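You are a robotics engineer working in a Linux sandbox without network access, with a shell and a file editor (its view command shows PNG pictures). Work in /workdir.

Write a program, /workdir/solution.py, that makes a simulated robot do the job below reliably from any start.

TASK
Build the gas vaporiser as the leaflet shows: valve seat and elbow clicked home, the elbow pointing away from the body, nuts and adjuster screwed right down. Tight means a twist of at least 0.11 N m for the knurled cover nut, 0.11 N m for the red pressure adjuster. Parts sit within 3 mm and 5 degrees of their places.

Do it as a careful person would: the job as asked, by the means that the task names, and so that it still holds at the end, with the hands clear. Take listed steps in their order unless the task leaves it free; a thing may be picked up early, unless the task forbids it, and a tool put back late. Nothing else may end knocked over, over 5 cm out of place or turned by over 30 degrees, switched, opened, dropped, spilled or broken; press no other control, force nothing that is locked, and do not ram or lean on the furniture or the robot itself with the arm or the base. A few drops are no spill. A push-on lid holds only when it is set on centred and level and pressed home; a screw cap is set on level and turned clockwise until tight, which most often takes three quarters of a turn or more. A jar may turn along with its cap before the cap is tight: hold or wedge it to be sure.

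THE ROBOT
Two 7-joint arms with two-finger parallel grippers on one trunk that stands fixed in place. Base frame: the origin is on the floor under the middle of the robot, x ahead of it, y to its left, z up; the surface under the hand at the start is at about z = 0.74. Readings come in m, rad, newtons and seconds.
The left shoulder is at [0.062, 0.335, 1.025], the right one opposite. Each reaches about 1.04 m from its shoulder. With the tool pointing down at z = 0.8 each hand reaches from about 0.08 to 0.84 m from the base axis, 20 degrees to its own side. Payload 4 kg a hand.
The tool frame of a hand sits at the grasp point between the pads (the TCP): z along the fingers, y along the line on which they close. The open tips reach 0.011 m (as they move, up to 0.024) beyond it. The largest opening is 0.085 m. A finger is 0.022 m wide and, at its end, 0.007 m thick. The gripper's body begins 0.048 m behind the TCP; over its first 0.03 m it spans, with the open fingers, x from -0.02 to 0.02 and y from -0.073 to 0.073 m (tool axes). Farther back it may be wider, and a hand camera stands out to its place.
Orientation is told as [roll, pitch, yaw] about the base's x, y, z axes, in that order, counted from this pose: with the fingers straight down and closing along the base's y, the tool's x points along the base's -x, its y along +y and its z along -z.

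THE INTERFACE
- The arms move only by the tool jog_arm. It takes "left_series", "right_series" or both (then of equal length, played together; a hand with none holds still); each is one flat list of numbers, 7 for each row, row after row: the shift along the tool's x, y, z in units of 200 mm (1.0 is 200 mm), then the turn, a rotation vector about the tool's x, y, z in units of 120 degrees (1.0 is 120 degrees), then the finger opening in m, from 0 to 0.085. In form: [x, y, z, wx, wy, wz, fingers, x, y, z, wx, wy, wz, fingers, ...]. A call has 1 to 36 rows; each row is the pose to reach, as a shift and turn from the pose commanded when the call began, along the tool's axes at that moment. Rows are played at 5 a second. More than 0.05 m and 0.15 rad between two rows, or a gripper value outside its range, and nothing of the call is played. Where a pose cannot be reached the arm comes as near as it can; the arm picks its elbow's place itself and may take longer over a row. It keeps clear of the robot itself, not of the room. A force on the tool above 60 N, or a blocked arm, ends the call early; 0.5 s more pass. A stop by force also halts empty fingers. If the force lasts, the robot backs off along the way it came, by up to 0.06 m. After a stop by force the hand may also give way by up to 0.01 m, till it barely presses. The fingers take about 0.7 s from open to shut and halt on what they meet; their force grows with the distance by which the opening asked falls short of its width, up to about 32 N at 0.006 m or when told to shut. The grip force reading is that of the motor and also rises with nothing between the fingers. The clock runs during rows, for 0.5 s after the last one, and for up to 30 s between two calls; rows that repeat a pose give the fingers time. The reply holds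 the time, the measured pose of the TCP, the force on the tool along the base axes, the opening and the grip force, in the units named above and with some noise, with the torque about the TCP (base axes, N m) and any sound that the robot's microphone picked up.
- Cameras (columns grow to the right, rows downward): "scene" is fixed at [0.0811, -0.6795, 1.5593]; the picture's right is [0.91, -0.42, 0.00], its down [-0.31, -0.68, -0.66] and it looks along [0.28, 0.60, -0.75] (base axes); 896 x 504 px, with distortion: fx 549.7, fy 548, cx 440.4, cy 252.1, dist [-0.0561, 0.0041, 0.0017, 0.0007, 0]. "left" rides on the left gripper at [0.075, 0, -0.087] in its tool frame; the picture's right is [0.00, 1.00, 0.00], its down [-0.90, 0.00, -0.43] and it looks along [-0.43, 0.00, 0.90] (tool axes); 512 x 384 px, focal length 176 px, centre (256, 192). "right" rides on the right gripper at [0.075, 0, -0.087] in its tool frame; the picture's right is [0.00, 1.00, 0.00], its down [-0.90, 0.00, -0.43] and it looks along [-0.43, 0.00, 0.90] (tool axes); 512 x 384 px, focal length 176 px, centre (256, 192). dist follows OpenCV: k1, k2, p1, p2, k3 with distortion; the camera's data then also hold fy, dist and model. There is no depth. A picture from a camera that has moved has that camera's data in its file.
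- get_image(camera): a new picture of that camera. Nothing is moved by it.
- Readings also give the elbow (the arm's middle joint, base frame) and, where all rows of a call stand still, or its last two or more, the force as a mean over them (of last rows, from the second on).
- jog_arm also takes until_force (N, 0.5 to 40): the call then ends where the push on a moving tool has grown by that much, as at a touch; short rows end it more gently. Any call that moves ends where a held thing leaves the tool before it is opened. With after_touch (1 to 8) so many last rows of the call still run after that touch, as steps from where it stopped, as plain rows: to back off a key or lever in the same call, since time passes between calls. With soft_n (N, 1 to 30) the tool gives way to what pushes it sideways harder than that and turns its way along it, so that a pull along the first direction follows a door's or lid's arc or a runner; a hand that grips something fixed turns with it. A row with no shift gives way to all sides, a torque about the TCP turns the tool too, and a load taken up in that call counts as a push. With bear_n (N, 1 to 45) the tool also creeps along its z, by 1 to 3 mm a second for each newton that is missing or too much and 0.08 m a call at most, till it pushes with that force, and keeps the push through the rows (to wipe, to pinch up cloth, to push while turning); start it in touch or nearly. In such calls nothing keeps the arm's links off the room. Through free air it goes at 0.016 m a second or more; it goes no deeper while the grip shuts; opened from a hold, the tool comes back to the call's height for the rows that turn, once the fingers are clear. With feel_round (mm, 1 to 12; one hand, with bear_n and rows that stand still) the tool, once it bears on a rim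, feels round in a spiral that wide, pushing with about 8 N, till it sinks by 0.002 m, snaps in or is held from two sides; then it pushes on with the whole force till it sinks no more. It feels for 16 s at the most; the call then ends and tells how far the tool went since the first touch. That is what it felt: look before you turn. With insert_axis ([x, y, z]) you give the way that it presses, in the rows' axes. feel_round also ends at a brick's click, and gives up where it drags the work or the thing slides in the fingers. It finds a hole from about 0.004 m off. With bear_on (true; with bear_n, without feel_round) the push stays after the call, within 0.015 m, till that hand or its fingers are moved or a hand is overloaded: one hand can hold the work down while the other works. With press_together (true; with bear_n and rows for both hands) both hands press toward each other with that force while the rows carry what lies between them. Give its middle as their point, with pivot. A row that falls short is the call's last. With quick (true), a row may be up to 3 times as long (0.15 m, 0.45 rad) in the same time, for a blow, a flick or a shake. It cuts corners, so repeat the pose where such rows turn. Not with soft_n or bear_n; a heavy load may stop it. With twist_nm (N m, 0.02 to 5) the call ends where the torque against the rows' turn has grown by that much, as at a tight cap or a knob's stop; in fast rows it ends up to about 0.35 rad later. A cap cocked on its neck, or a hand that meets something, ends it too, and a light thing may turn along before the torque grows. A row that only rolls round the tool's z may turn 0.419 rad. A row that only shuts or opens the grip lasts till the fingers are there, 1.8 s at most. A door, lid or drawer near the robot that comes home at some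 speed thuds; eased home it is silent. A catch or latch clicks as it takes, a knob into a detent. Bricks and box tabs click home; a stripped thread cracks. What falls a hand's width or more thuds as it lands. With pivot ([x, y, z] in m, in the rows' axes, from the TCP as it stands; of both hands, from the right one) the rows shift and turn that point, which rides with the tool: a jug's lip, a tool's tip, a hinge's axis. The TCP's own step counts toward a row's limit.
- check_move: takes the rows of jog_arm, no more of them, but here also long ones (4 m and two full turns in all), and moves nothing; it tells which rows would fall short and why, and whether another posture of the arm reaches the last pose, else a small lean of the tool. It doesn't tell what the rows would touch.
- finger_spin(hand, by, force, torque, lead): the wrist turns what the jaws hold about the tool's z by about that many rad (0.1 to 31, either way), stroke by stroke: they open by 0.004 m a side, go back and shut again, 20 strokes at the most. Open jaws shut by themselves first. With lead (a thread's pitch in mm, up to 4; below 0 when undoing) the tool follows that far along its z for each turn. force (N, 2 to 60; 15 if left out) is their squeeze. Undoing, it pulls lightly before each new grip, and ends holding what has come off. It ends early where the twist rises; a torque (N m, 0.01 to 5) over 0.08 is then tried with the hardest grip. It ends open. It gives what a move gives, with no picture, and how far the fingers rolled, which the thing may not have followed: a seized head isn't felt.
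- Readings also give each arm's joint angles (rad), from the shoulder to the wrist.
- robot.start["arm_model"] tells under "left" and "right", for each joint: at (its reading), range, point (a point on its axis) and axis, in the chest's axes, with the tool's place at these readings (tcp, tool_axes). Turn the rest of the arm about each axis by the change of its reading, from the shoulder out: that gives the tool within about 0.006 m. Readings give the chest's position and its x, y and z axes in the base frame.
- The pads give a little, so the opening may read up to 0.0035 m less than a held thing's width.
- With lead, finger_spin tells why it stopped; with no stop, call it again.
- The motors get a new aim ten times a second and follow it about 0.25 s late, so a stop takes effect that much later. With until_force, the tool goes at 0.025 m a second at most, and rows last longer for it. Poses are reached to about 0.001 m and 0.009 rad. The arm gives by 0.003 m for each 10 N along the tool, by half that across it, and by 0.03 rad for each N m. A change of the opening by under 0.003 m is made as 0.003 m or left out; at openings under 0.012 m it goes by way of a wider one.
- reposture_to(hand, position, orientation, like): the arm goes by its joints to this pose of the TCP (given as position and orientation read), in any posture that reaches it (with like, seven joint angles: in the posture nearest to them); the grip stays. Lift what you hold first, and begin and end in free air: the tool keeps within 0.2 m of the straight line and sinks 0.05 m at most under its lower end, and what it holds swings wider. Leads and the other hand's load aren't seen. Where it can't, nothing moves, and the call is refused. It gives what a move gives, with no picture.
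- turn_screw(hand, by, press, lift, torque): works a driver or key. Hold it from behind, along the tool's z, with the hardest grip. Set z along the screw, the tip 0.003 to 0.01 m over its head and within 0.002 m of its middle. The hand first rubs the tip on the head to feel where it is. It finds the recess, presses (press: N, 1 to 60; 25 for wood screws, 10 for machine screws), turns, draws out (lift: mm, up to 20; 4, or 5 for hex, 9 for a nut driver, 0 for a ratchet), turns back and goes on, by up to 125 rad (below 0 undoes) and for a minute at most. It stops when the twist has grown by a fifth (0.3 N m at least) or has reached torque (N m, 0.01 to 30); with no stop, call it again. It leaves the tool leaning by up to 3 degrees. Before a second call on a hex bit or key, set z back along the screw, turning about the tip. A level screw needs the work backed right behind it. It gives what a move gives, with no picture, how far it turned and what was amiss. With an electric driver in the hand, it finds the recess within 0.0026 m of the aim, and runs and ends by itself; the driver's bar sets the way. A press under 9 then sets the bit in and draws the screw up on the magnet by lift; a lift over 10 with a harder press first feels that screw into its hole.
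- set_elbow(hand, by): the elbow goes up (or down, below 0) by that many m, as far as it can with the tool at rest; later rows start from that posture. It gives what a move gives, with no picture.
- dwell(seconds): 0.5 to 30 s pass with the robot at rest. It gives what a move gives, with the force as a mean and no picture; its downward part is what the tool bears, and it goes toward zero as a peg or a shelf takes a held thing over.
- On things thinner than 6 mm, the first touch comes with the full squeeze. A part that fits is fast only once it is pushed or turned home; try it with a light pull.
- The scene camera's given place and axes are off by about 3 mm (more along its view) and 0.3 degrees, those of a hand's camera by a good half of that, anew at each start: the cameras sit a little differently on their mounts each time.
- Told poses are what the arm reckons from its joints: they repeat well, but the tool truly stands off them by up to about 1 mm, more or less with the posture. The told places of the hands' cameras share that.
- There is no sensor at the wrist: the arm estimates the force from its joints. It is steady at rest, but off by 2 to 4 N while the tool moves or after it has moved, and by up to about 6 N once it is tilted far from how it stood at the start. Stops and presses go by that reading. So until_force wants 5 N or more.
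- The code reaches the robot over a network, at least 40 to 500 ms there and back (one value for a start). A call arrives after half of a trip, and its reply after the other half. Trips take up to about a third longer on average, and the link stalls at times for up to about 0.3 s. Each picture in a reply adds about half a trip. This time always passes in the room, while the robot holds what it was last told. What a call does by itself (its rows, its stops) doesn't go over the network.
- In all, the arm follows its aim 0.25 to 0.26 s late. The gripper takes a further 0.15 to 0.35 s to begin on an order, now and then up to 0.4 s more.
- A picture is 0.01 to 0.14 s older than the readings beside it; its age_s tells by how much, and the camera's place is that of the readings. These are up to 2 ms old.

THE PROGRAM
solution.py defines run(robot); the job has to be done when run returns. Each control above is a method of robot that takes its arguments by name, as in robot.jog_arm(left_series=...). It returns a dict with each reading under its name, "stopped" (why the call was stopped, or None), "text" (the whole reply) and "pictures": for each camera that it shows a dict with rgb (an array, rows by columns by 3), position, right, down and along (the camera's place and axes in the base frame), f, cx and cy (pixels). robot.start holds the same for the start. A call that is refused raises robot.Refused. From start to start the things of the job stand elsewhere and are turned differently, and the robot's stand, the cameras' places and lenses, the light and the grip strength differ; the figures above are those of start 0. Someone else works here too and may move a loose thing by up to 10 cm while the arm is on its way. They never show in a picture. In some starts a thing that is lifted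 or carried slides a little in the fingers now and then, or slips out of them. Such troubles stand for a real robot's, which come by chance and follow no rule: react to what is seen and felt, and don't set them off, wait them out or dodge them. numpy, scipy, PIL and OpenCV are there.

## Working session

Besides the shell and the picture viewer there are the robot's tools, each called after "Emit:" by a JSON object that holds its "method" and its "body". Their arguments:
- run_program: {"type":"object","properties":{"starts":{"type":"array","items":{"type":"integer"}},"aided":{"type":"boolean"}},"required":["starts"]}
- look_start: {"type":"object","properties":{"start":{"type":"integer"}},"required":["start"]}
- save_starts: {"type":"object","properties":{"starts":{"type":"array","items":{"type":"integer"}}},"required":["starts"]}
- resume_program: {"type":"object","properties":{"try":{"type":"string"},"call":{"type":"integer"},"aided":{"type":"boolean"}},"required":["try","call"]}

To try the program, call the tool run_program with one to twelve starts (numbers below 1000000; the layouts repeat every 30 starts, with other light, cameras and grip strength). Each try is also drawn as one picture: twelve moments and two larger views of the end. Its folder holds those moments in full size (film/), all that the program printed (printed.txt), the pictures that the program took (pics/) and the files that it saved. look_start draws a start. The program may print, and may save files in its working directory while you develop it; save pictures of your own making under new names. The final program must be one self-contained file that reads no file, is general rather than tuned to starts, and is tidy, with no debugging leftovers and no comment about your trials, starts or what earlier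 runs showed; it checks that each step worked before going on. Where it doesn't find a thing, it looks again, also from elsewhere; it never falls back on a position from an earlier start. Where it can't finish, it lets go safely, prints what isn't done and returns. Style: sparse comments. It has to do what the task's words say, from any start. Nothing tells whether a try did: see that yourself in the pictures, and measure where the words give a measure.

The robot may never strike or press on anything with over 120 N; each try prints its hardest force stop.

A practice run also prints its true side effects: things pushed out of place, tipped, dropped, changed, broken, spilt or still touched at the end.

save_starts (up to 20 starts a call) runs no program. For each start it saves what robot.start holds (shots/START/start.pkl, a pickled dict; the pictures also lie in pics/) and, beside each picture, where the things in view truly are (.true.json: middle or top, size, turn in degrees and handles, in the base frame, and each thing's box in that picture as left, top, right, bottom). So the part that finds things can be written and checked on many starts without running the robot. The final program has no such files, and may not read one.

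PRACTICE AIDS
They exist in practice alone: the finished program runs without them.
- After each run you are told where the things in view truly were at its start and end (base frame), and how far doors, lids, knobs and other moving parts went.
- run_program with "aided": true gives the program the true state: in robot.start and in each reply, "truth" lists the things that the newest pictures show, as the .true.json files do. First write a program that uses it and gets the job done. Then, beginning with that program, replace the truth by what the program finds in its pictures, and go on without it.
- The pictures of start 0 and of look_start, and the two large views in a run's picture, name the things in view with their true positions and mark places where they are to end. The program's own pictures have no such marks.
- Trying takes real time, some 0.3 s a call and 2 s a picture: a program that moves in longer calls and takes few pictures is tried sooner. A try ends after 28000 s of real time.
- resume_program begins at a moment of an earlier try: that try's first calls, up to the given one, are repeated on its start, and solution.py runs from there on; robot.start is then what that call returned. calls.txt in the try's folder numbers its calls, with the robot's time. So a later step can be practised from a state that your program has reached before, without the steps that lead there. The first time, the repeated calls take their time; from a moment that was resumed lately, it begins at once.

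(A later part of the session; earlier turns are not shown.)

View /workdir/v/a.png

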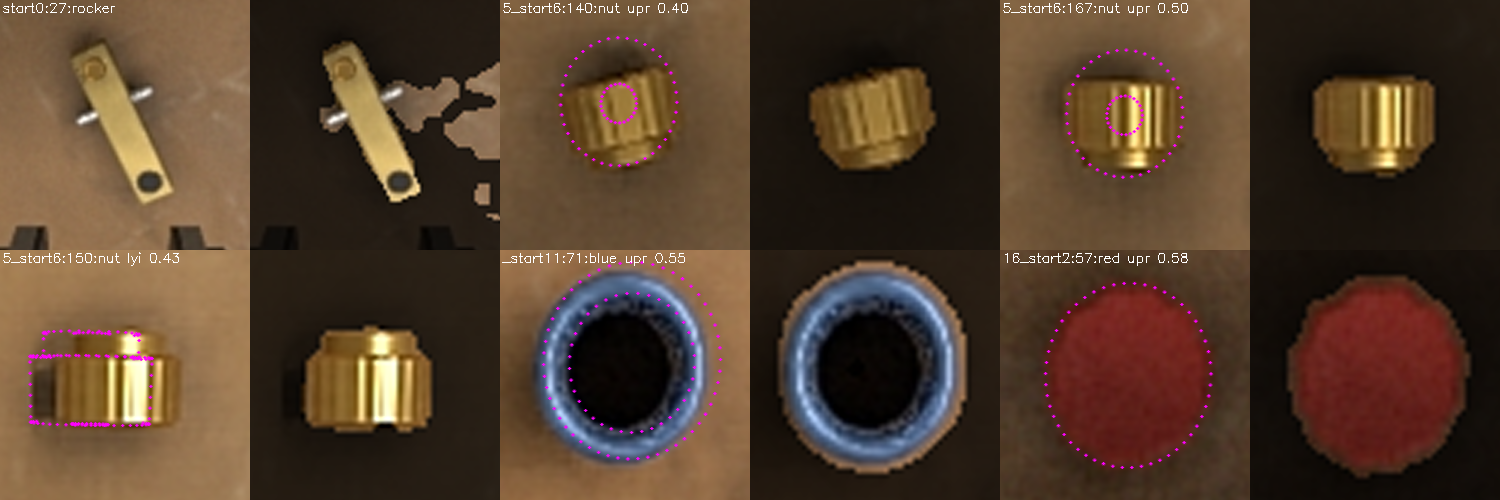

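```bash
cd /workdir && wc -l src/*.py dev/*.py && cat src/a_core.py src/b_view.py
```

```text
    94 src/a_core.py
   273 src/b_view.py
   130 src/c_parts.py
   229 src/d_arm.py
   209 src/e_bench.py
   455 src/f_job.py
    75 dev/base.py
    17 dev/e1.py
    11 dev/e10.py
    30 dev/e2.py
    37 dev/e3.py
    45 dev/e4.py
   119 dev/e5.py
    14 dev/e6.py
    38 dev/e7.py
   112 dev/e8.py
    17 dev/e9.py
    65 dev/geo.py
    84 dev/job0.py
    84 dev/log.py
    50 dev/off.py
    10 dev/post.py
     3 dev/quick.py
    11 dev/show.py
     5 dev/sub.py
    33 dev/t1.py
    21 dev/t10.py
     7 dev/t2.py
    33 dev/t3.py
     7 dev/t4.py
    22 dev/t5.py
    15 dev/t6.py
    27 dev/t7.py
    14 dev/t8.py
    19 dev/t9.py
    15 dev/vw.py
    38 dev/x_post.py
  2468 total
"""Builds the gas vaporiser in the order of its leaflet."""
import copy
import re

import cv2
import numpy as np
from scipy import ndimage
from scipy.spatial.transform import Rotation

MM = 1e-3
TABLE = 0.74
EX, EY, EZ = np.eye(3)
TOOL_DOWN = np.diag([-1.0, 1.0, -1.0])
CAMERA_AT = np.array([0.075, 0.0, -0.087])
CAMERA_AXES = Rotation.from_euler('zy', [90, -25.5], degrees=True).as_matrix()
WRIST_AT = np.array([0.0, 0.0, -0.3095])
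UPPER_ARM, FOREARM = 0.421, 0.314
WALL = 0.6  # the arm's joints stay on the near side of this y
rad = np.radians
norm = np.linalg.norm


class Setback(Exception):
    """Something did not go as planned; the step may be tried again."""


class Dropped(Setback):
    pass


def rot(v):
    return cv2.Rodrigues(np.asarray(v, float))[0]


def rotvec(R):
    return Rotation.from_matrix(R).as_rotvec()


def rz(a):
    return rot([0.0, 0.0, a])


def wrap(a):
    return (a + np.pi) % (2 * np.pi) - np.pi


def unit(v):
    return v / norm(v)


def heading(v):
    return np.arctan2(v[1], v[0])


def flat(a):
    return np.array([np.cos(a), np.sin(a), 0.0])


def at_height(p, z):
    return np.array([p[0], p[1], z])


def down(yaw, pitch=0.0):
    return rz(yaw) @ rot([0.0, -pitch, 0.0]) @ TOOL_DOWN


def yaw_of(R):
    return heading(R[:, 1]) - np.pi / 2


def tip_reach(width):
    """How far the finger tips stand beyond the TCP at this opening."""
    return np.sqrt(0.0575 ** 2 - (width / 2 - 0.0055) ** 2) - 0.0334


class Pose:
    def __init__(self, p, R=None):
        self.p = np.array(p, float)
        self.R = np.eye(3) if R is None else np.array(R, float)

    def __matmul__(self, other):
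        if isinstance(other, Pose):
            return Pose(self.p + self.R @ other.p, self.R @ other.R)
        return np.asarray(other, float) @ self.R.T + self.p

    def inv(self):
        return Pose(-self.R.T @ self.p, self.R.T)

    def shifted(self, d):
        return Pose(self.p + d, self.R)

    @property
    def yaw(self):
        return heading(self.R[:, 0])


# ---------------------------------------------------------------- pictures and model fitting

class View:
    """A hand camera's picture, with the tool's pose and opening at that moment."""

    def __init__(self, picture, width, mount):
        self.rgb = picture['rgb']
        self.f = picture['f']
        self.centre = np.array([picture['cx'], picture['cy']]) - 0.5
        axes = np.array([picture['right'], picture['down'], picture['along']]).T
        self.told = Pose(picture['position'], Rotation.from_matrix(axes).as_matrix())
        self.tool, self.width, self.mount = self.told @ Pose(CAMERA_AT, CAMERA_AXES).inv(), width, mount
        self.image = cv2.GaussianBlur(self.rgb.astype(np.float32), (0, 0), 0.6)
        self.level = float(np.median(self.image[:200].mean(2)))
        self.held = ()

    @property
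    def camera(self):
        return self.told @ Pose(self.mount[:3], rot(self.mount[3:]))

    def project(self, P):
        q = self.camera.inv() @ P
        return q[..., :2] / np.maximum(q[..., 2:], 1e-3) * self.f + self.centre

    def cast(self, uv, z=TABLE):
        """Where the lines of sight of pixels meet a height."""
        camera = self.camera
        ray = (uv - self.centre) / self.f @ camera.R[:, :2].T + camera.R[:, 2]
        return camera.p + ray * (z - camera.p[2]) / np.minimum(ray[..., 2:], -0.05)

    def sample(self, uv, mode=cv2.INTER_LINEAR):
        uv = np.asarray(uv, np.float32)
        if uv.ndim == 2:
            return self.sample(uv[None], mode)[0]
        return cv2.remap(self.image, uv[..., 0], uv[..., 1], mode, borderMode=cv2.BORDER_REPLICATE)

    def sees(self, P):
        """Which points lie in the picture and are not behind the gripper or what it holds."""
        uv = self.project(P)
        ok = np.all((uv > 4) & (uv < np.array(self.rgb.shape[1::-1]) - 5), axis=-1)
        ray = self.tool.inv() @ P - CAMERA_AT
        tip, half = tip_reach(self.width), self.width / 2
        for x in (0.013, 0.0, -0.012):
            t = (x - CAMERA_AT[0]) / np.minimum(ray[..., 0], -1e-6)
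            y, rise = np.abs(t * ray[..., 1]), tip + 0.002 - (CAMERA_AT[2] + t * ray[..., 2])
            finger = (y > half - 0.001) & (y < half + 0.011 + 1.1 * rise)
            ok &= ~((t < 1) & (rise > 0) & (finger | (rise > tip + 0.03)))
        for sphere in self.held:
            to = sphere[:3] - CAMERA_AT
            ok &= norm(np.cross(ray, to), axis=-1) > (sphere[3] + 0.003) * norm(ray, axis=-1)
        return ok

    def outline(self, shape, pose):
        """Visible edge points of a posed shape: in the room, in the picture, and their normals."""
        P, T = shape(pose.inv() @ self.camera.p)
        P, T = pose @ P, T @ pose.R.T
        ok = self.sees(P)
        P, T = P[ok], T[ok]
        uv = self.project(P)
        t = self.project(P + 1e-4 * T) - uv
        return P, uv, np.c_[t[:, 1], -t[:, 0]] / np.maximum(norm(t, axis=1), 1e-9)[:, None]

    def edges(self, uv, n, reach):
        """Offset along each normal to the likeliest edge, and that edge's contrast."""
        t = np.arange(-reach - 1, reach + 1.01, 0.5)
        profile = self.sample(uv[:, None] + n[:, None] * t[:, None], mode=cv2.INTER_CUBIC)
        g = norm(profile[:, 2:] - profile[:, :-2], axis=2) / self.level
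        peaks = (g[:, 1:-1] >= g[:, 2:]) & (g[:, 1:-1] > g[:, :-2])
        score = peaks * np.sqrt(g[:, 1:-1]) * np.exp(-0.5 * (t[2:-2] / reach) ** 2)
        i, k = score.argmax(1) + 1, np.arange(len(uv))
        a, b, c = g[k, i - 1], g[k, i], g[k, i + 1]
        return t[i + 1] + 0.25 * (a - c) / np.minimum(a - 2 * b + c, -1e-6), b * (score.max(1) > 0)

    def edge_score(self, uv, n):
        """Mean contrast across the given edge points (last but one axis), less that along them."""
        def step(d):
            return norm(self.sample(uv + 0.8 * d) - self.sample(uv - 0.8 * d), axis=-1) / self.level
        across, along = step(n), step(n[..., ::-1] * [1, -1])
        return (np.tanh(across / 0.25) - np.tanh(along / 0.25)).mean(-1)


def fit(views, shape, pose, sigma, reaches=(3, 3, 2, 1.5, 1.5), mount_sigma=None):
    """Moves a pose till the shape's edges lie on those of the pictures.

    sigma holds the prior spread of the shift and the turn along the pose's own axes (0: fixed).
    With mount_sigma the camera's place on the hand is refined too.
    Returns the pose and, from 0 to 1, how well the edges agree."""
    spread = np.r_[sigma, np.zeros(6) if mount_sigma is None else mount_sigma]
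    free = spread > 0
    start, moved, score = pose, np.zeros(12), 0.0
    moved[6:] = views[0].mount
    for reach in reaches:
        rows, offsets, contrasts = [], [], []
        for view in views:
            P, uv, n = view.outline(shape, pose)
            if len(P) < 4:
                continue
            offset, contrast = view.edges(uv, n, reach)
            camera = view.camera
            q = camera.inv() @ P
            gq = np.c_[n, -(n * q[:, :2]).sum(1) / q[:, 2]] * view.f / q[:, 2:]
            g = gq @ camera.R.T @ start.R
            rows.append(np.c_[g, np.cross((P - pose.p) @ start.R, g), -gq, -np.cross(q, gq)])
            offsets.append(offset)
            contrasts.append(contrast)
        if not rows:
            return pose, 0.0
        J, r, contrast = np.vstack(rows)[:, free], np.concatenate(offsets), np.concatenate(contrasts)
        prior = (0.6 / spread[free]) ** 2
        step = np.zeros(free.sum())
        for scale in reach * np.array([1, 0.5, 0.3, 0.25, 0.25]):
            w = np.clip(contrast / 0.04 - 1, 0, 1) / (1 + ((r - J @ step) / scale) ** 2)
            step = np.linalg.solve(J.T @ (J * w[:, None]) + np.diag(prior), J.T @ (w * r) - prior * moved[free])
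        moved[free] += step
        pose = start @ Pose(moved[:3], rot(moved[3:6]))
        views[0].mount[:] = moved[6:]
        score = float(np.mean(np.tanh(contrast / 0.12) * np.exp(-0.5 * (r - J @ step) ** 2)))
    return pose, score


def search(view, shape, pose, radius, turns=(0.0,)):
    """The best match of the shape among level shifts within the radius and the given turns."""
    pitch = 0.8 * norm(pose.p - view.camera.p) / view.f
    k = np.arange(-int(radius / pitch), int(radius / pitch) + 1) * pitch
    shifts = np.array([(x, y, 0) for x in k for y in k if np.hypot(x, y) <= radius])
    best, best_score = pose, -1.0
    for turn in turns:
        turned = Pose(pose.p, rz(turn) @ pose.R)
        P, uv, n = view.outline(shape, turned)
        if len(P) < 8:
            continue
        scores = view.edge_score(view.project(P + shifts[:, None]), n)
        if scores.max() > best_score:
            best, best_score = turned.shifted(shifts[scores.argmax()]), float(scores.max())
    return best, best_score


# Colours as they differ from the table's: log red/green, log green/blue, log brightness.
PALETTE = {'white': (-0.22, -0.25, 0.65), 'grey': (-0.2, -0.24, -0.1), 'dark': (-0.2, -0.3, -0.8),
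           'brass': (-0.03, 0.28, -0.1), 'glint': (-0.13, 0.05, 0.6), 'bronze': (0.21, 0.13, -0.4),
           'red': (0.7, -0.1, -0.4), 'green': (-0.7, 0.1, 0.0), 'blue': (-0.55, -0.7, -1.0)}
SHADOW_TINT = (0.04, 0.1)


class Patches:
    """Splits a picture into bare table and the patches that differ from it."""

    def __init__(self, view):
        self.view = view
        rows, columns = np.indices(view.rgb.shape[:2])
        self.spot = view.cast(np.dstack([columns, rows]))
        far = norm(self.spot - view.camera.p, axis=2) / (view.camera.p[2] - TABLE)
        self.seen = view.sees(self.spot) & (far < 2.2)
        red, green, blue = np.log(cv2.GaussianBlur(view.image, (0, 0), 0.7) + 6).transpose(2, 0, 1)
        tint = np.dstack([red - green, green - blue, green])
        wood = self.seen & (far < 1.5) & (self.spot[..., 0] > 0.3) & (np.abs(self.spot[..., 1]) < 0.65)
        if wood.sum() < 2000:
            wood = self.seen
        table = np.array([0.28, 0.4, np.median(green)])
        for within in (0.22, 0.1):
            like = wood & (norm(tint[..., :2] - table[:2], axis=2) < within)
            table = np.median(tint[like], axis=0) if like.any() else table
        tint -= table
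        self.colour = np.argmin([norm((tint - c) * (1, 1, 0.25), axis=2) for c in PALETTE.values()], axis=0)
        around = cv2.medianBlur(np.uint8(np.clip(green * 40, 0, 255)), 51) / 40
        shade = np.maximum(-tint[..., 2:], 0)
        off = np.minimum(norm(tint[..., :2], axis=2), norm(tint[..., :2] - shade * SHADOW_TINT, axis=2))
        odd = (off > 0.1 + 0.02 * shade[..., 0]) | (green - around > 0.3)
        self.odd = ndimage.binary_opening(ndimage.binary_closing(odd), np.ones((3, 3))) & self.seen
        self.bare = self.seen & ~self.odd

    def has(self, names):
        return np.isin(self.colour, [list(PALETTE).index(name) for name in names.split()]) & self.odd

    def split(self, mask):
        """For each connected patch: its pixels, its area on the table and whether all of it is in view."""
        labels, count = ndimage.label(mask)
        cut = set(labels[ndimage.binary_dilation(~self.seen)])
        for label in np.flatnonzero(np.bincount(labels.ravel())[1:] > 25) + 1:
            rows, columns = np.nonzero(labels == label)
            area = cv2.contourArea(hull(self.spot[rows, columns, :2]))
            yield (rows, columns), area, label not in cut

    def share(self, mask, P):
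        """The share of the visible points that fall on the mask; None if few are visible."""
        ok = self.view.sees(P)
        u, v = np.round(self.view.project(P[ok])).astype(int).T
        return float(mask[v, u].mean()) if ok.mean() > 0.7 else None


def hull(points):
    return cv2.convexHull(np.float32(points))


def middle(outline):
    m = cv2.moments(outline)
    return np.array([m['m10'], m['m01']]) / max(m['m00'], 1e-9)


def overlap(a, b):
    common = cv2.intersectConvexConvex(a, b)[0]
    return common / max(cv2.contourArea(a) + cv2.contourArea(b) - common, 1e-9)


# Edge pieces, in mm; a shape is a function from the eye's place to points and tangents.

def ring(x, y, z, r, a0=0.0, a1=2 * np.pi, gap=2.0):
    n = max(6, int(r * (a1 - a0) / gap))
    a = a0 + (np.arange(n) + 0.5) / n * (a1 - a0)
    return np.c_[x + r * np.cos(a), y + r * np.sin(a), np.full(n, z)], np.c_[-np.sin(a), np.cos(a), 0 * a]


def line(a, b, gap=2.0):
    a, b = np.array(a, float), np.array(b, float)
    n = max(2, int(norm(b - a) / gap))
    return a + (np.arange(n)[:, None] + 0.5) / n * (b - a), np.tile(unit(b - a), (n, 1))


def join(pieces):
    return np.vstack([p for p, _ in pieces]) * MM, np.vstack([t for _, t in pieces])


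def posed(shape, offset):
    def moved(eye):
        P, T = shape(offset.inv() @ eye)
        return offset @ P, T @ offset.R.T
    return moved


class Solid:
    """A shape made of round rods (end, end, radius), with further circles (middle, axis, radius) on it."""

    def __init__(self, rods, circles=(), gap=1.5):
        self.rods = [(np.array(a, float), np.array(b, float), r) for a, b, r in rods]
        self.gap = gap
        self.circles = [self.circle(np.array(c, float), np.array(axis, float), r) for c, axis, r in circles]

    def circle(self, middle, axis, r):
        u = unit(np.cross(axis, EY))
        frame = np.array([u, np.cross(axis, u), axis])
        P, T = ring(0, 0, 0, r, gap=min(self.gap, r / 4))
        return P @ frame + middle, T @ frame

    def hits(self, P, eye, shrink=0.0):
        """Which lines from the points to the eye pass through the solid."""
        ray, hit = eye - P, np.zeros(len(P), bool)
        for a, b, r in self.rods:
            axis = unit(b - a)
            along, rate = (P - a) @ axis, ray @ axis + 1e-9
            ends = np.sort([(shrink - along) / rate, (norm(b - a) - shrink - along) / rate], axis=0)
            o, d = P - a - along[:, None] * axis, ray - rate[:, None] * axis
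            dd = (d * d).sum(1) + 1e-9
            mid = -(o * d).sum(1) / dd
            half = mid ** 2 - ((o * o).sum(1) - (r - shrink) ** 2) / dd
            root = np.sqrt(np.maximum(half, 0))
            hit |= (half > 0) & (np.minimum(mid + root, ends[1]) > np.maximum(np.maximum(mid - root, ends[0]), 0))
        return hit

    def __call__(self, eye):
        eye, pieces = eye / MM, list(self.circles)
        for a, b, r in self.rods:
            axis = unit(b - a)
            d = eye - a - (eye - a) @ axis * axis
            if norm(d) > r + 15:
                c = r / norm(d)
                for side in (-1, 1):
                    e = r * (c * unit(d) + side * np.sqrt(1 - c * c) * np.cross(axis, unit(d)))
                    pieces.append(line(a + e, b + e, self.gap))
        P, T = join(pieces)
        seen = ~self.hits(P / MM, eye, 0.3)
        return P[seen], T[seen]
```

```bash
cd /workdir && cat src/c_parts.py src/d_arm.py
```

```text
# ---------------------------------------------------------------- the parts (mm; origin under the middle)

STUDS = [(46, 46), (-46, -46), (-46, 46), (46, -46)]
FILTER_AT, SEAT_AT, SPIGOT_AT = (14, 28), (-26, 0), (82, 0)
RIM, LEDGE, SOCKET, STUD_TOP, LUG, SPIGOT_TOP = 44, 39, 17, 57, 24, 38
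COVER_FOOT, EAR = 41.5, 8.3
LEAFLET_WIDTH, LEAFLET_HEIGHT, LEAFLET_LEAN = 0.42, 0.27, 0.5


def seen_past(eye, pieces, z, r, inside):
    """Keeps the points whose line of sight crosses height z inside (or outside) radius r."""
    kept = []
    for P, T in pieces:
        t = np.clip((z - P[:, 2:]) / (eye[2] / MM - P[:, 2:]), 0, 1)
        ok = (norm((P + t * (eye / MM - P))[:, :2], axis=1) < r) == inside
        kept.append((P[ok], T[ok]))
    return kept


def body_shape(stage, nuts=()):
    """Edges of the body while it is 'empty', 'open' or 'covered', with nuts on some of its studs."""
    def shape(eye):
        x = SPIGOT_AT[0]
        outlet = [ring(x, 0, SPIGOT_TOP, 5), ring(x, 0, SPIGOT_TOP, 7.2), ring(x, 0, LUG, 14, -1.6, 1.6)]
        outlet += [line((62, y, LUG - 1), (78, y, LUG - 1)) for y in (-13, 13)]
        pieces = seen_past(eye, outlet, RIM + 6 * (stage == 'covered'), 59, False)
        if stage == 'covered':
            return join(pieces + cover_plate(eye, COVER_FOOT, nuts))
        pieces += [ring(0, 0, RIM, 58, heading(s) + 0.16, heading(s) + 1.41, 3) for s in STUDS]
        pieces += [ring(*s, RIM, 9, heading(s) - 2, heading(s) + 2) for s in STUDS]
        if stage == 'empty':
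            inner = [ring(0, 0, LEDGE, 46, gap=3)]
            inner += seen_past(eye, [ring(*FILTER_AT, SOCKET, 12), ring(*SEAT_AT, SOCKET, 10.8)], LEDGE, 45, True)
            pieces += seen_past(eye, inner, RIM, 52, True)
        return join(pieces)
    return shape


def cover_plate(eye, z, nuts=()):
    plate = [ring(0, 0, z + EAR, 57.5, heading(s) + 0.17, heading(s) + 1.4, 3) for s in STUDS]
    plate += [ring(*s, z + EAR + 12.8, 9.8) if s in nuts else ring(*s, z + EAR, 9.1, heading(s) - 2, heading(s) + 2)
              for s in STUDS]
    return seen_past(eye, seen_past(eye, plate, z + 49, 23, False), z + 28, 23, False)


def cover_shape(eye):
    holes = seen_past(eye, [ring(*s, EAR, 3.05) for s in STUDS], 49, 23, False)
    return join(cover_plate(eye, 0) + holes + [ring(0, 0, 49, 7.5)])


def diaphragm_shape(eye):
    return join([ring(0, 0, 2, 52, gap=3), ring(0, 0, 3.3, 29.9, gap=3)])


def rocker_shape(eye):
    corners = [(-27.5, -5.9, 10), (27.5, -5.9, 10), (27.5, 5.9, 10), (-27.5, 5.9, 10)]
    pieces = [line(corners[i - 1], corners[i], 1.5) for i in range(4)]
    return join(pieces + [ring(-20.6, 0, 10, 4.35, gap=0.8)])


def turned(*steps, rings=(), rods=(), circles=()):
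    """A lathe-turned solid from its steps (foot, top, radius) and further rings (height, radius)."""
    rings = [(z, r) for z0, z1, r in steps for z in (z0, z1)] + list(rings)
    return Solid([((0, 0, z0), (0, 0, z1), r) for z0, z1, r in steps] + list(rods),
                 [((0, 0, z), EZ, r) for z, r in rings] + list(circles))


class Kind:
    """A sort of part: its edges, colours and size, and where the fingers take it (width, height of their tips).

    period is the turn after which it looks the same (None: round). It may be found upright or on its
    side; each posture is the part's pose over the spot on the table under its middle."""

    def __init__(self, name, shape, colours, radius, height, width, tips, period=None, rim=None):
        self.name, self.shape, self.colours, self.period, self.rim = name, shape, colours, period, rim
        self.radius, self.height, self.width, self.tips = (v * MM for v in (radius, height, width, tips))
        self.turns = rad(np.arange(0, 360, period or 15))
        self.postures = [('upright', Pose((0, 0, 0)))]
        self.flip = Pose((0, 0, self.height), rot(np.pi * EX))
        if isinstance(shape, Solid):
            for side in (1, -1) if period else (1,):
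                R = rot(rad(9) * EY * bool(period)) @ rot(side * np.pi / 2 * EX)
                self.postures.append(('lying', Pose(self.width / 2 * EZ - self.height / 2 * R[:, 2], R)))


BRASS = 'brass glint white'
BARB_AT, BARB_TIP = 21.7, 36
FILTER = Kind('filter', turned((0, 23, 7.8), rings=[(2.4, 7.8), (20.6, 7.8)]), 'dark grey bronze', 8, 23, 16, 14)
SEAT = Kind('valve seat', turned((0, 7, 6), (7, 15.6, 7.8), rings=[(16, 2.15), (0, 2.15)]), BRASS, 8, 16, 16, 9)
ROCKER = Kind('rocker', rocker_shape, BRASS, 28, 11, 12, 2.5, period=360)
DIAPHRAGM = Kind('diaphragm', diaphragm_shape, 'red', 52, 17, 17, 6, rim=(2, 52))
SPRING = Kind('spring', turned((1.5, 28, 12.7), rings=[(1.5, 9), (28, 9)]), 'blue', 13, 30, 26, 14)
NYLON = Kind('spring seat', turned((0, 6, 8.5), (6, 13.2, 13.5)), 'white grey', 13.5, 14, 27, 7)
COVER = Kind('cover', cover_shape, 'dark grey', 75, 49, 44, 30, period=90, rim=(EAR, 57.5))
NUT = Kind('nut', turned((0, 3.3, 7.5), (3.3, 12.8, 9.65), rings=[(13, 2.95), (0, 2.95)]), BRASS, 10, 13, 20, 4)
ADJUSTER = Kind('adjuster', turned((0, 9, 7), (9, 21.3, 12.6)), 'red', 13, 22, 26, 11.5)
ELBOW = Kind('elbow', turned((0, 28.5, 12.9), rings=[(0, 9.3), (32, 9)],
                             rods=[((0, 0, BARB_AT), (BARB_TIP, 0, BARB_AT), 6.1)],
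                             circles=[((x, 0, BARB_AT), EX, r)
                                      for x, r in ((18.5, 6.4), (24.7, 6.4), (31, 6.4), (BARB_TIP, 4.8))]),
             'green', 37, 32, 26, 14, period=360)
KINDS = [FILTER, SEAT, ROCKER, DIAPHRAGM, SPRING, NYLON, COVER, NUT, ADJUSTER, ELBOW]


class Step:
    """A part's place in the body (mm): the heights of its foot where it enters, where it comes to rest and
    when it is home. sides holds the fingers to one line; shift moves them along the part."""

    def __init__(self, kind, at, entry, rest, home=None, yaw=0.0, sides=False, shift=0.0, lead=None):
        self.kind, self.at, self.yaw, self.shift, self.lead = kind, at, yaw, shift * MM, lead
        self.entry, self.rest, self.home = entry * MM, rest * MM, (home or rest) * MM
        self.turns = [0.0] if sides else kind.turns
        self.clicks = home is not None and lead is None

    def place(self, z, turn=0.0):
        return Pose((self.at[0] * MM, self.at[1] * MM, z), rz(self.yaw + turn))


STEPS = [Step(FILTER, FILTER_AT, SOCKET, 10, yaw=heading(FILTER_AT), sides=True, shift=-4),
         Step(SEAT, SEAT_AT, SOCKET, 12, 11, sides=True),
         Step(ROCKER, (-4.7, 0), 35, 27.7, shift=-13.5),
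         Step(DIAPHRAGM, (0, 0), RIM, LEDGE),
         Step(SPRING, (0, 0), 56, 42),
         Step(NYLON, (0, 0), 73, 66),
         Step(COVER, (0, 0), STUD_TOP, COVER_FOOT),
         *[Step(NUT, stud, STUD_TOP, 56, 50, lead=1.0) for stud in STUDS],
         Step(ADJUSTER, (0, 0), 91, 87, 81, lead=1.5),
         Step(ELBOW, SPIGOT_AT, SPIGOT_TOP, 25.5, LUG)]


# ---------------------------------------------------------------- one arm

def hand_spheres(opening):
    """The gripper, its camera and the wrist as spheres (x, y, z, radius) in the tool's frame."""
    tip, half, knuckle = tip_reach(opening), opening / 2, 0.043 + 0.14 * opening
    finger = np.array([(-0.006, half + 0.004, tip - 0.005, 0.006), (0.006, half + 0.004, tip - 0.005, 0.006),
                       (0, half + 0.007, tip - 0.02, 0.012), (0, half + 0.017, tip - 0.04, 0.014),
                       (0, (half + 0.017 + knuckle) / 2, -0.04, 0.016), (0, knuckle, -0.062, 0.02)])
    rest = [(0, 0, -0.085, 0.042), (0.07, 0, -0.1, 0.024), (0.04, 0, -0.11, 0.03)]
    rest += [(0, 0, z, 0.052) for z in np.arange(-0.14, -0.33, -0.045)]
    return np.vstack([finger, finger * (1, -1, 1, 1), rest])


def leaning(pose):
    return pose.R[2, 2] > -0.95


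class Hold:
    """A part in the fingers: its pose in the tool's frame, and the tool's pose when it was taken."""

    def __init__(self, thing, tool, width):
        self.thing, self.kind, self.taken, self.width = thing, thing.kind, tool, width
        self.pose = tool.inv() @ thing.pose

    @property
    def spheres(self):
        kind = self.kind
        if kind.rim:
            P = [ring(0, 0, 7, r, gap=14)[0] for r in np.arange(kind.rim[1] - 8, 0, -14)]
            P = np.vstack(P + [(*s, 7) for s in STUDS if kind is COVER]) * MM
            return np.c_[self.pose @ P, np.full(len(P), 0.008)]
        return np.r_[self.pose @ (0, 0, kind.height / 2), np.hypot(kind.radius, kind.height / 2)][None]


class Arm:
    def __init__(self, job, name):
        self.job, self.robot, self.name = job, job.robot, name
        self.side = 1 if name == 'left' else -1
        start = job.reading
        chest = Pose(start['chest position'], np.transpose(start['chest axes']))
        self.shoulder = chest @ start['arm_model'][name]['point'][1]
        self.parking = Pose((0.35, self.side * 0.48, 1.0), down(self.side * np.pi / 2))
        self.mount, self.offsets, self.hold = np.zeros(6), [np.zeros(3)], None
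        self.aim, self.opening = self.tool, min(0.085, self.width)

    def read(self, what):
        return np.array(self.job.reading[f'{self.name}_{what}'])

    @property
    def tool(self):
        """The measured pose, in the frame in which the camera's places are told."""
        R = Rotation.from_euler('xyz', self.read('orientation')).as_matrix() @ TOOL_DOWN
        return Pose(self.read('position') + np.median(self.offsets[-25:], axis=0), R)

    @property
    def width(self):
        return float(self.read('width'))

    @property
    def contorted(self):
        q = self.read('joint angles')
        return q[5] < 0.3 or max(abs(q[2]), abs(q[4])) > 1.3

    def bearing(self, p):
        return heading(np.asarray(p)[:2] - self.shoulder[:2])

    def stretch(self, pose):
        return norm(pose @ WRIST_AT - self.shoulder)

    def winding(self, pose):
        """The wrist's roll, counted from the middle of its range."""
        return wrap(yaw_of(pose.R) - self.bearing(pose @ WRIST_AT) - np.pi)

    def reaches(self, pose):
        stretch, fingers, wrist = self.stretch(pose), pose.R[:, 2], pose @ WRIST_AT
        if not 0.262 < stretch < 0.715 or abs(self.winding(pose)) > rad(152):
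            return False
        if not leaning(pose):
            return True
        # A leaning hand takes the elbow round with it, and must not come into line with the forearm.
        out = unit(wrist - self.shoulder)
        left = unit(np.cross(EZ, out))
        up = np.cross(out, left)
        along = (stretch ** 2 + UPPER_ARM ** 2 - FOREARM ** 2) / (2 * stretch)
        swivel = min(np.pi / 2, np.arctan2(-fingers @ left, -fingers @ up) + 0.5)
        raised, swung = (self.shoulder + along * out + np.sqrt(UPPER_ARM ** 2 - along ** 2) * side
                         for side in (up, np.cos(swivel) * up + np.sin(swivel) * left))
        bend = np.arccos(unit(wrist - raised) @ fingers)
        return 0.45 < bend < 1.9 and max(swung[1], wrist[1] + 0.1) < WALL and wrist[0] < 0.72

    def spheres(self, poses, opening=None):
        local = hand_spheres(self.opening if opening is None else opening)
        if self.hold:
            local = np.vstack([hand_spheres(self.hold.width), self.hold.spheres])
        return np.array([pose @ local[:, :3] for pose in poses]), local[:, 3]

    def look(self):
        view = View(self.robot.get_image(camera=self.name)['pictures'][self.name], self.width, self.mount)
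        self.offsets.append(view.tool.p - self.read('position'))
        if self.hold:
            view.held = self.hold.spheres
        return view

    def series(self, poses):
        rows = [self.aim.inv() @ pose for pose in poses]
        values = [v for row in rows for v in (*(row.p / 0.2), *(rotvec(row.R) / rad(120)), self.opening)]
        return {self.name + '_series': [float(v) for v in values]}

    def play(self, poses, opening=None, **options):
        """Plays poses as rows; returns why the call stopped, if it did."""
        self.opening = self.opening if opening is None else float(np.clip(opening, 0, 0.085))
        self.job.reading = self.robot.jog_arm(**self.series(poses), **options)
        stopped = self.job.reading['stopped']
        self.aim = self.tool if stopped or 'bear_n' in options else poses[-1]
        if self.hold and (self.width < self.hold.width - 0.004 or 'left the tool' in (stopped or '')):
            raise Dropped(f'the {self.hold.kind.name} slipped out of the fingers')
        return stopped

    def steps(self, a, b, step=0.04, turn=0.13):
        """Poses from a to b; the yaw goes the way round that the wrist allows."""
        yaws = [self.bearing(x @ WRIST_AT) + np.pi + self.winding(x) for x in (a, b)]
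        if abs(wrap(yaws[1] - yaws[0])) < 0.3:
            yaws[1] = yaws[0] + wrap(yaws[1] - yaws[0])
        lean = rz(-yaws[0]) @ a.R
        change = rotvec(rz(-yaws[1]) @ b.R @ lean.T)
        n = int(max(norm(b.p - a.p) / step, np.hypot(yaws[1] - yaws[0], norm(change)) / turn)) + 1
        return [Pose(a.p + k * (b.p - a.p), rz(yaws[0] + k * (yaws[1] - yaws[0])) @ rot(k * change) @ lean)
                for k in np.arange(1, n + 1) / n]

    def path(self, poses, step=0.04, turn=0.13):
        return [pose for a, b in zip(poses, poses[1:]) for pose in self.steps(a, b, step, turn)]

    def can_follow(self, targets):
        poses = self.path([self.aim, *targets], 0.25, 0.5)
        try:
            return 'every row is in reach' in self.robot.check_move(**self.series(poses))['text']
        except self.robot.Refused:
            return False

    def move(self, *targets, opening=None, step=0.04, **options):
        poses = self.path([self.aim, *targets], step)
        while poses:
            limit = 0.7 if any(map(leaning, poses[:36])) else 2.9
            far_round = [norm(rotvec(self.aim.R.T @ pose.R)) > limit for pose in poses[:36]]
            n = far_round.index(True) if any(far_round) else len(far_round)
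            stopped = self.play(poses[:n], opening, **options)
            if self.read('elbow')[1] > WALL - 0.06:
                self.job.reading = self.robot.set_elbow(hand=self.name, by=0.12)
            if stopped:
                return stopped
            poses = poses[n:]
        return None

    def resync(self):
        """In free air the commanded pose is the measured one, give or take the joints' friction."""
        shift, turn = self.tool.p - self.aim.p, rotvec(self.tool.R @ self.aim.R.T)
        far = norm(shift) > 0.002 or norm(turn) > 0.014
        share = 1.0 if far else 0.3
        self.aim = Pose(self.aim.p + share * shift, rot(share * turn) @ self.aim.R)
        return far

    def go(self, *targets, **options):
        """A move through free air that has to arrive."""
        for _ in range(3):
            stopped = self.move(*targets, **options)
            if stopped:
                raise Setback(f'the {self.name} arm was stopped: {stopped}')
            if not self.resync():
                return
            targets = targets[-1:]
        if norm(self.tool.p - targets[-1].p) > 0.005 or norm(rotvec(self.tool.R.T @ targets[-1].R)) > 0.05:
            raise Setback(f'the {self.name} arm does not reach its pose')

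    def rise(self, by):
        self.go(self.aim.shifted(by * EZ), step=0.02)

    def feel(self, goal, force=7, step=0.005):
        """Moves slowly towards a pose; returns whether it touched something first."""
        return self.move(goal, step=step, until_force=force) is not None

    def bear(self, force, **options):
        self.play([self.aim] * 8, bear_n=force, **options)

    def ease(self):
        """Takes the push off the tool."""
        push = self.read('contact_force')[2]
        if push > 5:
            self.play([self.aim.shifted(0.0003 * (push - 3) * EZ)] * 2)
        self.aim = self.tool

    def grip(self, opening):
        self.play([self.aim], opening)

    def release(self, by):
        self.hold = None
        self.grip(self.width + by)

    def settle(self, goal, point, tolerance=0.00025):
        """Comes down to a pose till a point of the tool is sideways exactly where it would be there."""
        want, aim = goal @ point, goal
        for attempt in range(5):
            above = aim.shifted(0.004 * EZ)
            if self.move(above, above, aim):
                raise Setback(f'the {self.name} arm was stopped on its way down')
            error = want - self.tool @ point
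            if norm(error[:2]) < tolerance * (1 + 0.25 * attempt):
                break
            aim = aim.shifted(error * (0.9 if attempt == 0 else 0.6))

    def spin(self, by, torque, lead):
        """Turns what is between the jaws clockwise; returns how far, and whether the twist was reached."""
        self.hold = None
        reply = self.job.reading = self.robot.finger_spin(hand=self.name, by=by, force=20, torque=torque, lead=lead)
        self.aim, self.opening = self.tool, self.width
        if self.width < 0.012:
            raise Setback('there is nothing between the jaws to turn')
        rolled = re.search(r'fingers rolled: (-?[\d.]+)', reply['text'])
        return float(rolled.group(1)) if rolled else 0.0, 'twist' in (reply['stopped'] or '')

    def repose(self, pose):
        """Goes by the joints to a pose high over the table, into the posture with the elbow up."""
        like = [-self.side * self.bearing(pose @ WRIST_AT), 0.5, 0.0, 1.7, 0.0, 0.95, -self.side * self.winding(pose)]
        angles = Rotation.from_matrix(pose.R @ TOOL_DOWN).as_euler('xyz')
        self.job.reading = self.robot.reposture_to(hand=self.name, position=pose.p.tolist(),
                                                   orientation=angles.tolist(), like=[float(v) for v in like])
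        self.aim = pose
        self.resync()
```

```bash
cd /workdir && cat src/e_bench.py
```

```text
# ---------------------------------------------------------------- what is on the bench

class Thing:
    """A loose part as one picture showed it."""

    def __init__(self, kind, posture, spot, offset, score, view):
        self.kind, self.posture, self.score, self.view = kind, posture, score, view
        self.p, self.pose = spot.p, spot @ offset
        self.quality = score / norm(spot.p - view.camera.p)
        self.original = self

    def carried(self, carry):
        """The same part as it would lie after a move."""
        other = copy.copy(self)
        other.p, other.pose = carry @ self.p, carry @ self.pose
        return other

    @property
    def cylinders(self):
        kind = self.kind
        if kind is COVER:
            return [(*self.p[:2], kind.radius, 0.015), (*self.p[:2], 0.04, 0.025), (*self.p[:2], 0.023, kind.height)]
        if kind is ROCKER:
            return [(*(self.pose @ (x, 0, 0))[:2], 0.013, kind.height) for x in (-0.017, 0, 0.017)]
        if kind is ELBOW:
            return [(*(self.pose @ (x, 0, z))[:2], 0.017, kind.height) for x, z in ((0, 0.016), (0.022, 0.021))]
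        if self.posture == 'lying':
            return [(*self.p[:2], np.hypot(kind.radius, kind.height / 2), kind.width)]
        return [(*self.p[:2], kind.radius, kind.height)]


def match(view, patch, kind, posture, offset):
    """Fits one posture of a part to a patch's outline; returns a Thing or None."""
    shape = posed(kind.shape, offset)
    period = 360 if posture == 'lying' else kind.period
    centre = middle(patch)
    start = at_height(view.cast(centre, TABLE + min(kind.height, kind.width) / 2), TABLE)

    def outline(pose):
        return hull(view.project(pose @ shape(pose.inv() @ view.camera.p)[0]))

    guesses = []
    for yaw in rad(np.arange(0, period, 10)) if period else [0.0]:
        pose = Pose(start, rz(yaw))
        pose = pose.shifted(view.cast(centre) - view.cast(middle(outline(pose))))
        guesses.append((overlap(outline(pose), patch), yaw, pose))
    guesses.sort(key=lambda guess: -guess[0])
    opposite = [guess for guess in guesses if abs(wrap(guess[1] - guesses[0][1])) > rad(100)]
    best = None
    for cover, _, pose in guesses[:1] + opposite[:1]:
        if cover < 0.45:
            continue
        turns = rad(np.arange(-12, 13, 3)) if period else (0.0,)
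        pose, _ = search(view, shape, pose, 0.003 + 0.12 * kind.radius, turns)
        pose, score = fit([view], shape, pose, [3e-3, 3e-3, 0, 0, 0, 0.1 * bool(period)], (2.5, 2, 1.5, 1.5))
        score *= overlap(outline(pose), patch)
        if best is None or score > best.score:
            best = Thing(kind, posture, pose, offset, score, view)
    return best


def match_round(view, pixels, shape, rim, period):
    """Finds a large round thing, which may be partly out of view, by its rim (height, radius) and then its turn."""
    edge = join([ring(0, 0, *rim, gap=4)])
    centre = view.cast(np.mean(pixels, axis=1)[::-1], TABLE + rim[0] * MM)
    pose, _ = search(view, lambda eye: edge, Pose(at_height(centre, TABLE)), 0.035)
    pose, _ = search(view, shape, pose, 0.002, rad(np.arange(0, period or 1, 2.5)))
    pose, score = fit([view], shape, pose, [3e-3, 3e-3, 0, 0, 0, 0.05 * bool(period)])
    return pose, score * view.sees(pose @ shape(pose.inv() @ view.camera.p)[0]).mean()


class Bench:
    """What is known of the table: the body, the loose parts and the leaflet."""

    def __init__(self):
        self.body, self.leaflet = None, None
        self.done, self.things, self.dropped, self.pictures = [], [], set(), []

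    @property
    def stage(self):
        kinds = [step.kind for step in self.done]
        return 'covered' if COVER in kinds else 'open' if DIAPHRAGM in kinds else 'empty'

    @property
    def shape(self):
        return body_shape(self.stage, [step.at for step in self.done if step.kind is NUT])

    @property
    def wanted(self):
        return list(dict.fromkeys(step.kind for step in STEPS if step not in self.done))

    def behind_leaflet(self, P):
        if self.leaflet is None:
            return np.zeros(P.shape[:-1], bool)
        x, y, _ = np.moveaxis(self.leaflet[0].inv() @ P, -1, 0)
        return (x > 0) & (np.abs(y) < self.leaflet[1])

    def body_mask(self, view):
        mask = np.zeros(view.rgb.shape[:2], np.uint8)
        for x, y, r, h in self.body_cylinders():
            P = np.vstack([ring(x, y, TABLE + z, r, gap=r / 4)[0] for z in (0, h)])
            if ((view.camera.inv() @ P)[:, 2] > 0.03).all():
                cv2.fillConvexPoly(mask, np.int32(hull(view.project(P))), 1)
        return mask > 0

    def identify(self, patches, pixels, area, whole):
        view, (rows, columns) = patches.view, pixels
        patch = hull(np.c_[columns, rows])
        found = []
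        for kind in self.wanted:
            footprint = np.pi * kind.radius * (kind.radius if kind.period != 360 else kind.width / 2)
            if not 0.4 < area / footprint < 4.5 or patches.has(kind.colours)[pixels].mean() < 0.3:
                continue
            if kind.rim:
                pose, score = match_round(view, pixels, kind.shape, kind.rim, kind.period)
                if score > 0.45:
                    found.append((score, Thing(kind, 'upright', pose, Pose((0, 0, 0)), score, view)))
                continue
            for posture, offset in kind.postures if whole else ():
                thing = match(view, patch, kind, posture, offset)
                if thing and thing.score > 0.2:
                    usual = posture == 'upright' or kind is ELBOW or kind in self.dropped
                    found.append((thing.score * (1 if usual else 0.7), thing))
        return max(found, key=lambda pair: pair[0])[1] if found else None

    def notice(self, patches):
        """Brings the list of loose parts up to date with a picture."""
        around = np.array([(x, y, 0.003) for x in (-0.004, 0, 0.004) for y in (-0.004, 0, 0.004)])
        self.things = [thing for thing in self.things if patches.share(~patches.bare, thing.p + around) != 0]
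        loose = patches.odd & ~self.behind_leaflet(patches.spot) & ~self.body_mask(patches.view)
        for pixels, area, whole in patches.split(ndimage.binary_opening(loose, np.ones((4, 4)))):
            new = self.identify(patches, pixels, area, whole)
            if new is None:
                continue
            same = [old for old in self.things if norm(old.p - new.p) < 0.016]
            if not any(norm(old.p - new.p) < 0.006 and old.quality > 1.2 * new.quality for old in same):
                self.things = [old for old in self.things if old not in same] + [new]

    def find_body(self, pictures):
        rim = (COVER_FOOT + EAR, 57.5) if self.stage == 'covered' else (RIM, 58)
        best, best_score = None, 0.4
        for patches in pictures:
            for pixels, area, _ in patches.split(patches.odd & ~self.behind_leaflet(patches.spot)):
                if 0.008 < area < 0.06:
                    pose, score = match_round(patches.view, pixels, self.shape, rim, 360)
                    if score > best_score and patches.view.sees(pose @ (np.r_[SPIGOT_AT, SPIGOT_TOP] * MM)):
                        best, best_score = pose, score
        return best

    def find_leaflet(self, pictures):
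        """The leaflet's foot is the nearest long straight edge with paper beyond it and table before it."""
        points = [np.zeros((0, 3))]
        for patches in pictures:
            paper = patches.has('white grey')
            for pixels, area, _ in patches.split(paper):
                P = patches.spot[pixels]
                P = P[patches.view.sees(P - 0.006 * EX) & (P[:, 0] > 0.5)]
                if area > 0.002 and len(P):
                    u, v = np.round(patches.view.project(P - 0.006 * EX)).astype(int).T
                    points.append(P[~paper[v, u] & (~patches.odd[v, u] | patches.has('brass bronze')[v, u])])
        P = np.unique(np.round(np.vstack(points) / 0.003), axis=0) * 0.003
        best, longest = None, 0.1
        for yaw in rad(np.arange(-40, 41)):
            x, y, _ = (P @ rz(yaw)).T
            for front in np.arange(0.4, 0.9, 0.003):
                on = np.sort(y[np.abs(x - front - 0.003) < 0.004])
                runs = np.split(on, np.flatnonzero(np.diff(on) > 0.04) + 1)
                on = max(runs, key=len)
                if len(on) and len(on) * 0.0015 > longest:
                    longest = len(on) * 0.0015
                    half = max(on[-1] - on[0], 2 * LEAFLET_WIDTH - (on[-1] - on[0])) / 2
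                    best = Pose(rz(yaw) @ (front, (on[0] + on[-1]) / 2, TABLE), rz(yaw)), half
        return best

    def body_cylinders(self):
        covered = self.stage == 'covered'
        local = [(0, 0, 60, 50 if covered else RIM), (*SPIGOT_AT, 15, SPIGOT_TOP), (64, 0, 15, LUG),
                 (-68, -12, 18, 32), (-68, 12, 18, 32), (-82, -12, 10, 30), (-82, 12, 10, 30), (0, 66, 12, 32)]
        local += [(*s, 11, STUD_TOP) for s in STUDS] + [(0, 0, 38, 62), (0, 0, 23, 91)] * covered
        local += [(*step.at, step.kind.radius / MM, (step.home + step.kind.height) / MM)
                  for step in self.done if step.kind in (SPRING, NYLON, NUT, ADJUSTER, ELBOW)]
        local += [(0, 0, 9, 56)] * (self.stage == 'open')
        return [(*(self.body @ (x * MM, y * MM, 0))[:2], r * MM, h * MM) for x, y, r, h in local]

    def free(self, p, radius, ignore=None):
        """Whether the table was seen bare all round a spot, and nothing has come there since."""
        P = np.vstack([ring(p[0], p[1], TABLE, r, gap=0.008)[0] for r in np.linspace(0.005, radius + 0.02, 4)])
        return (self.clearance(at_height(p, TABLE + 0.01)[None], np.array([radius]), ignore) > 0.03
                and any((patches.share(patches.bare, P) or 0) > 0.95 and patches.view.sees(P).all()
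                        for patches in self.pictures))

    def clearance(self, centres, radii, ignore=None, body=True):
        """The least gap between some spheres and the things on the table."""
        cylinders = [c for thing in self.things if thing is not ignore for c in thing.cylinders]
        cylinders += self.body_cylinders() if body and self.body is not None else []
        gap = 1.0
        if cylinders:
            c = np.array(cylinders)
            aside = norm(centres[..., None, :2] - c[:, :2], axis=-1) - c[:, 2]
            above = centres[..., None, 2] - TABLE - c[:, 3]
            outside = np.hypot(np.maximum(aside, 0), np.maximum(above, 0))
            gap = (outside + np.minimum(np.maximum(aside, above), 0) - radii[:, None]).min()
        if self.leaflet is not None:
            x, y, z = np.moveaxis(self.leaflet[0].inv() @ centres, -1, 0)
            gaps = [(LEAFLET_LEAN * z - x) / np.hypot(1, LEAFLET_LEAN), np.abs(y) - self.leaflet[1], z - LEAFLET_HEIGHT]
            gap = min(gap, (np.max(gaps, axis=0) - radii).min())
        return float(gap)
```

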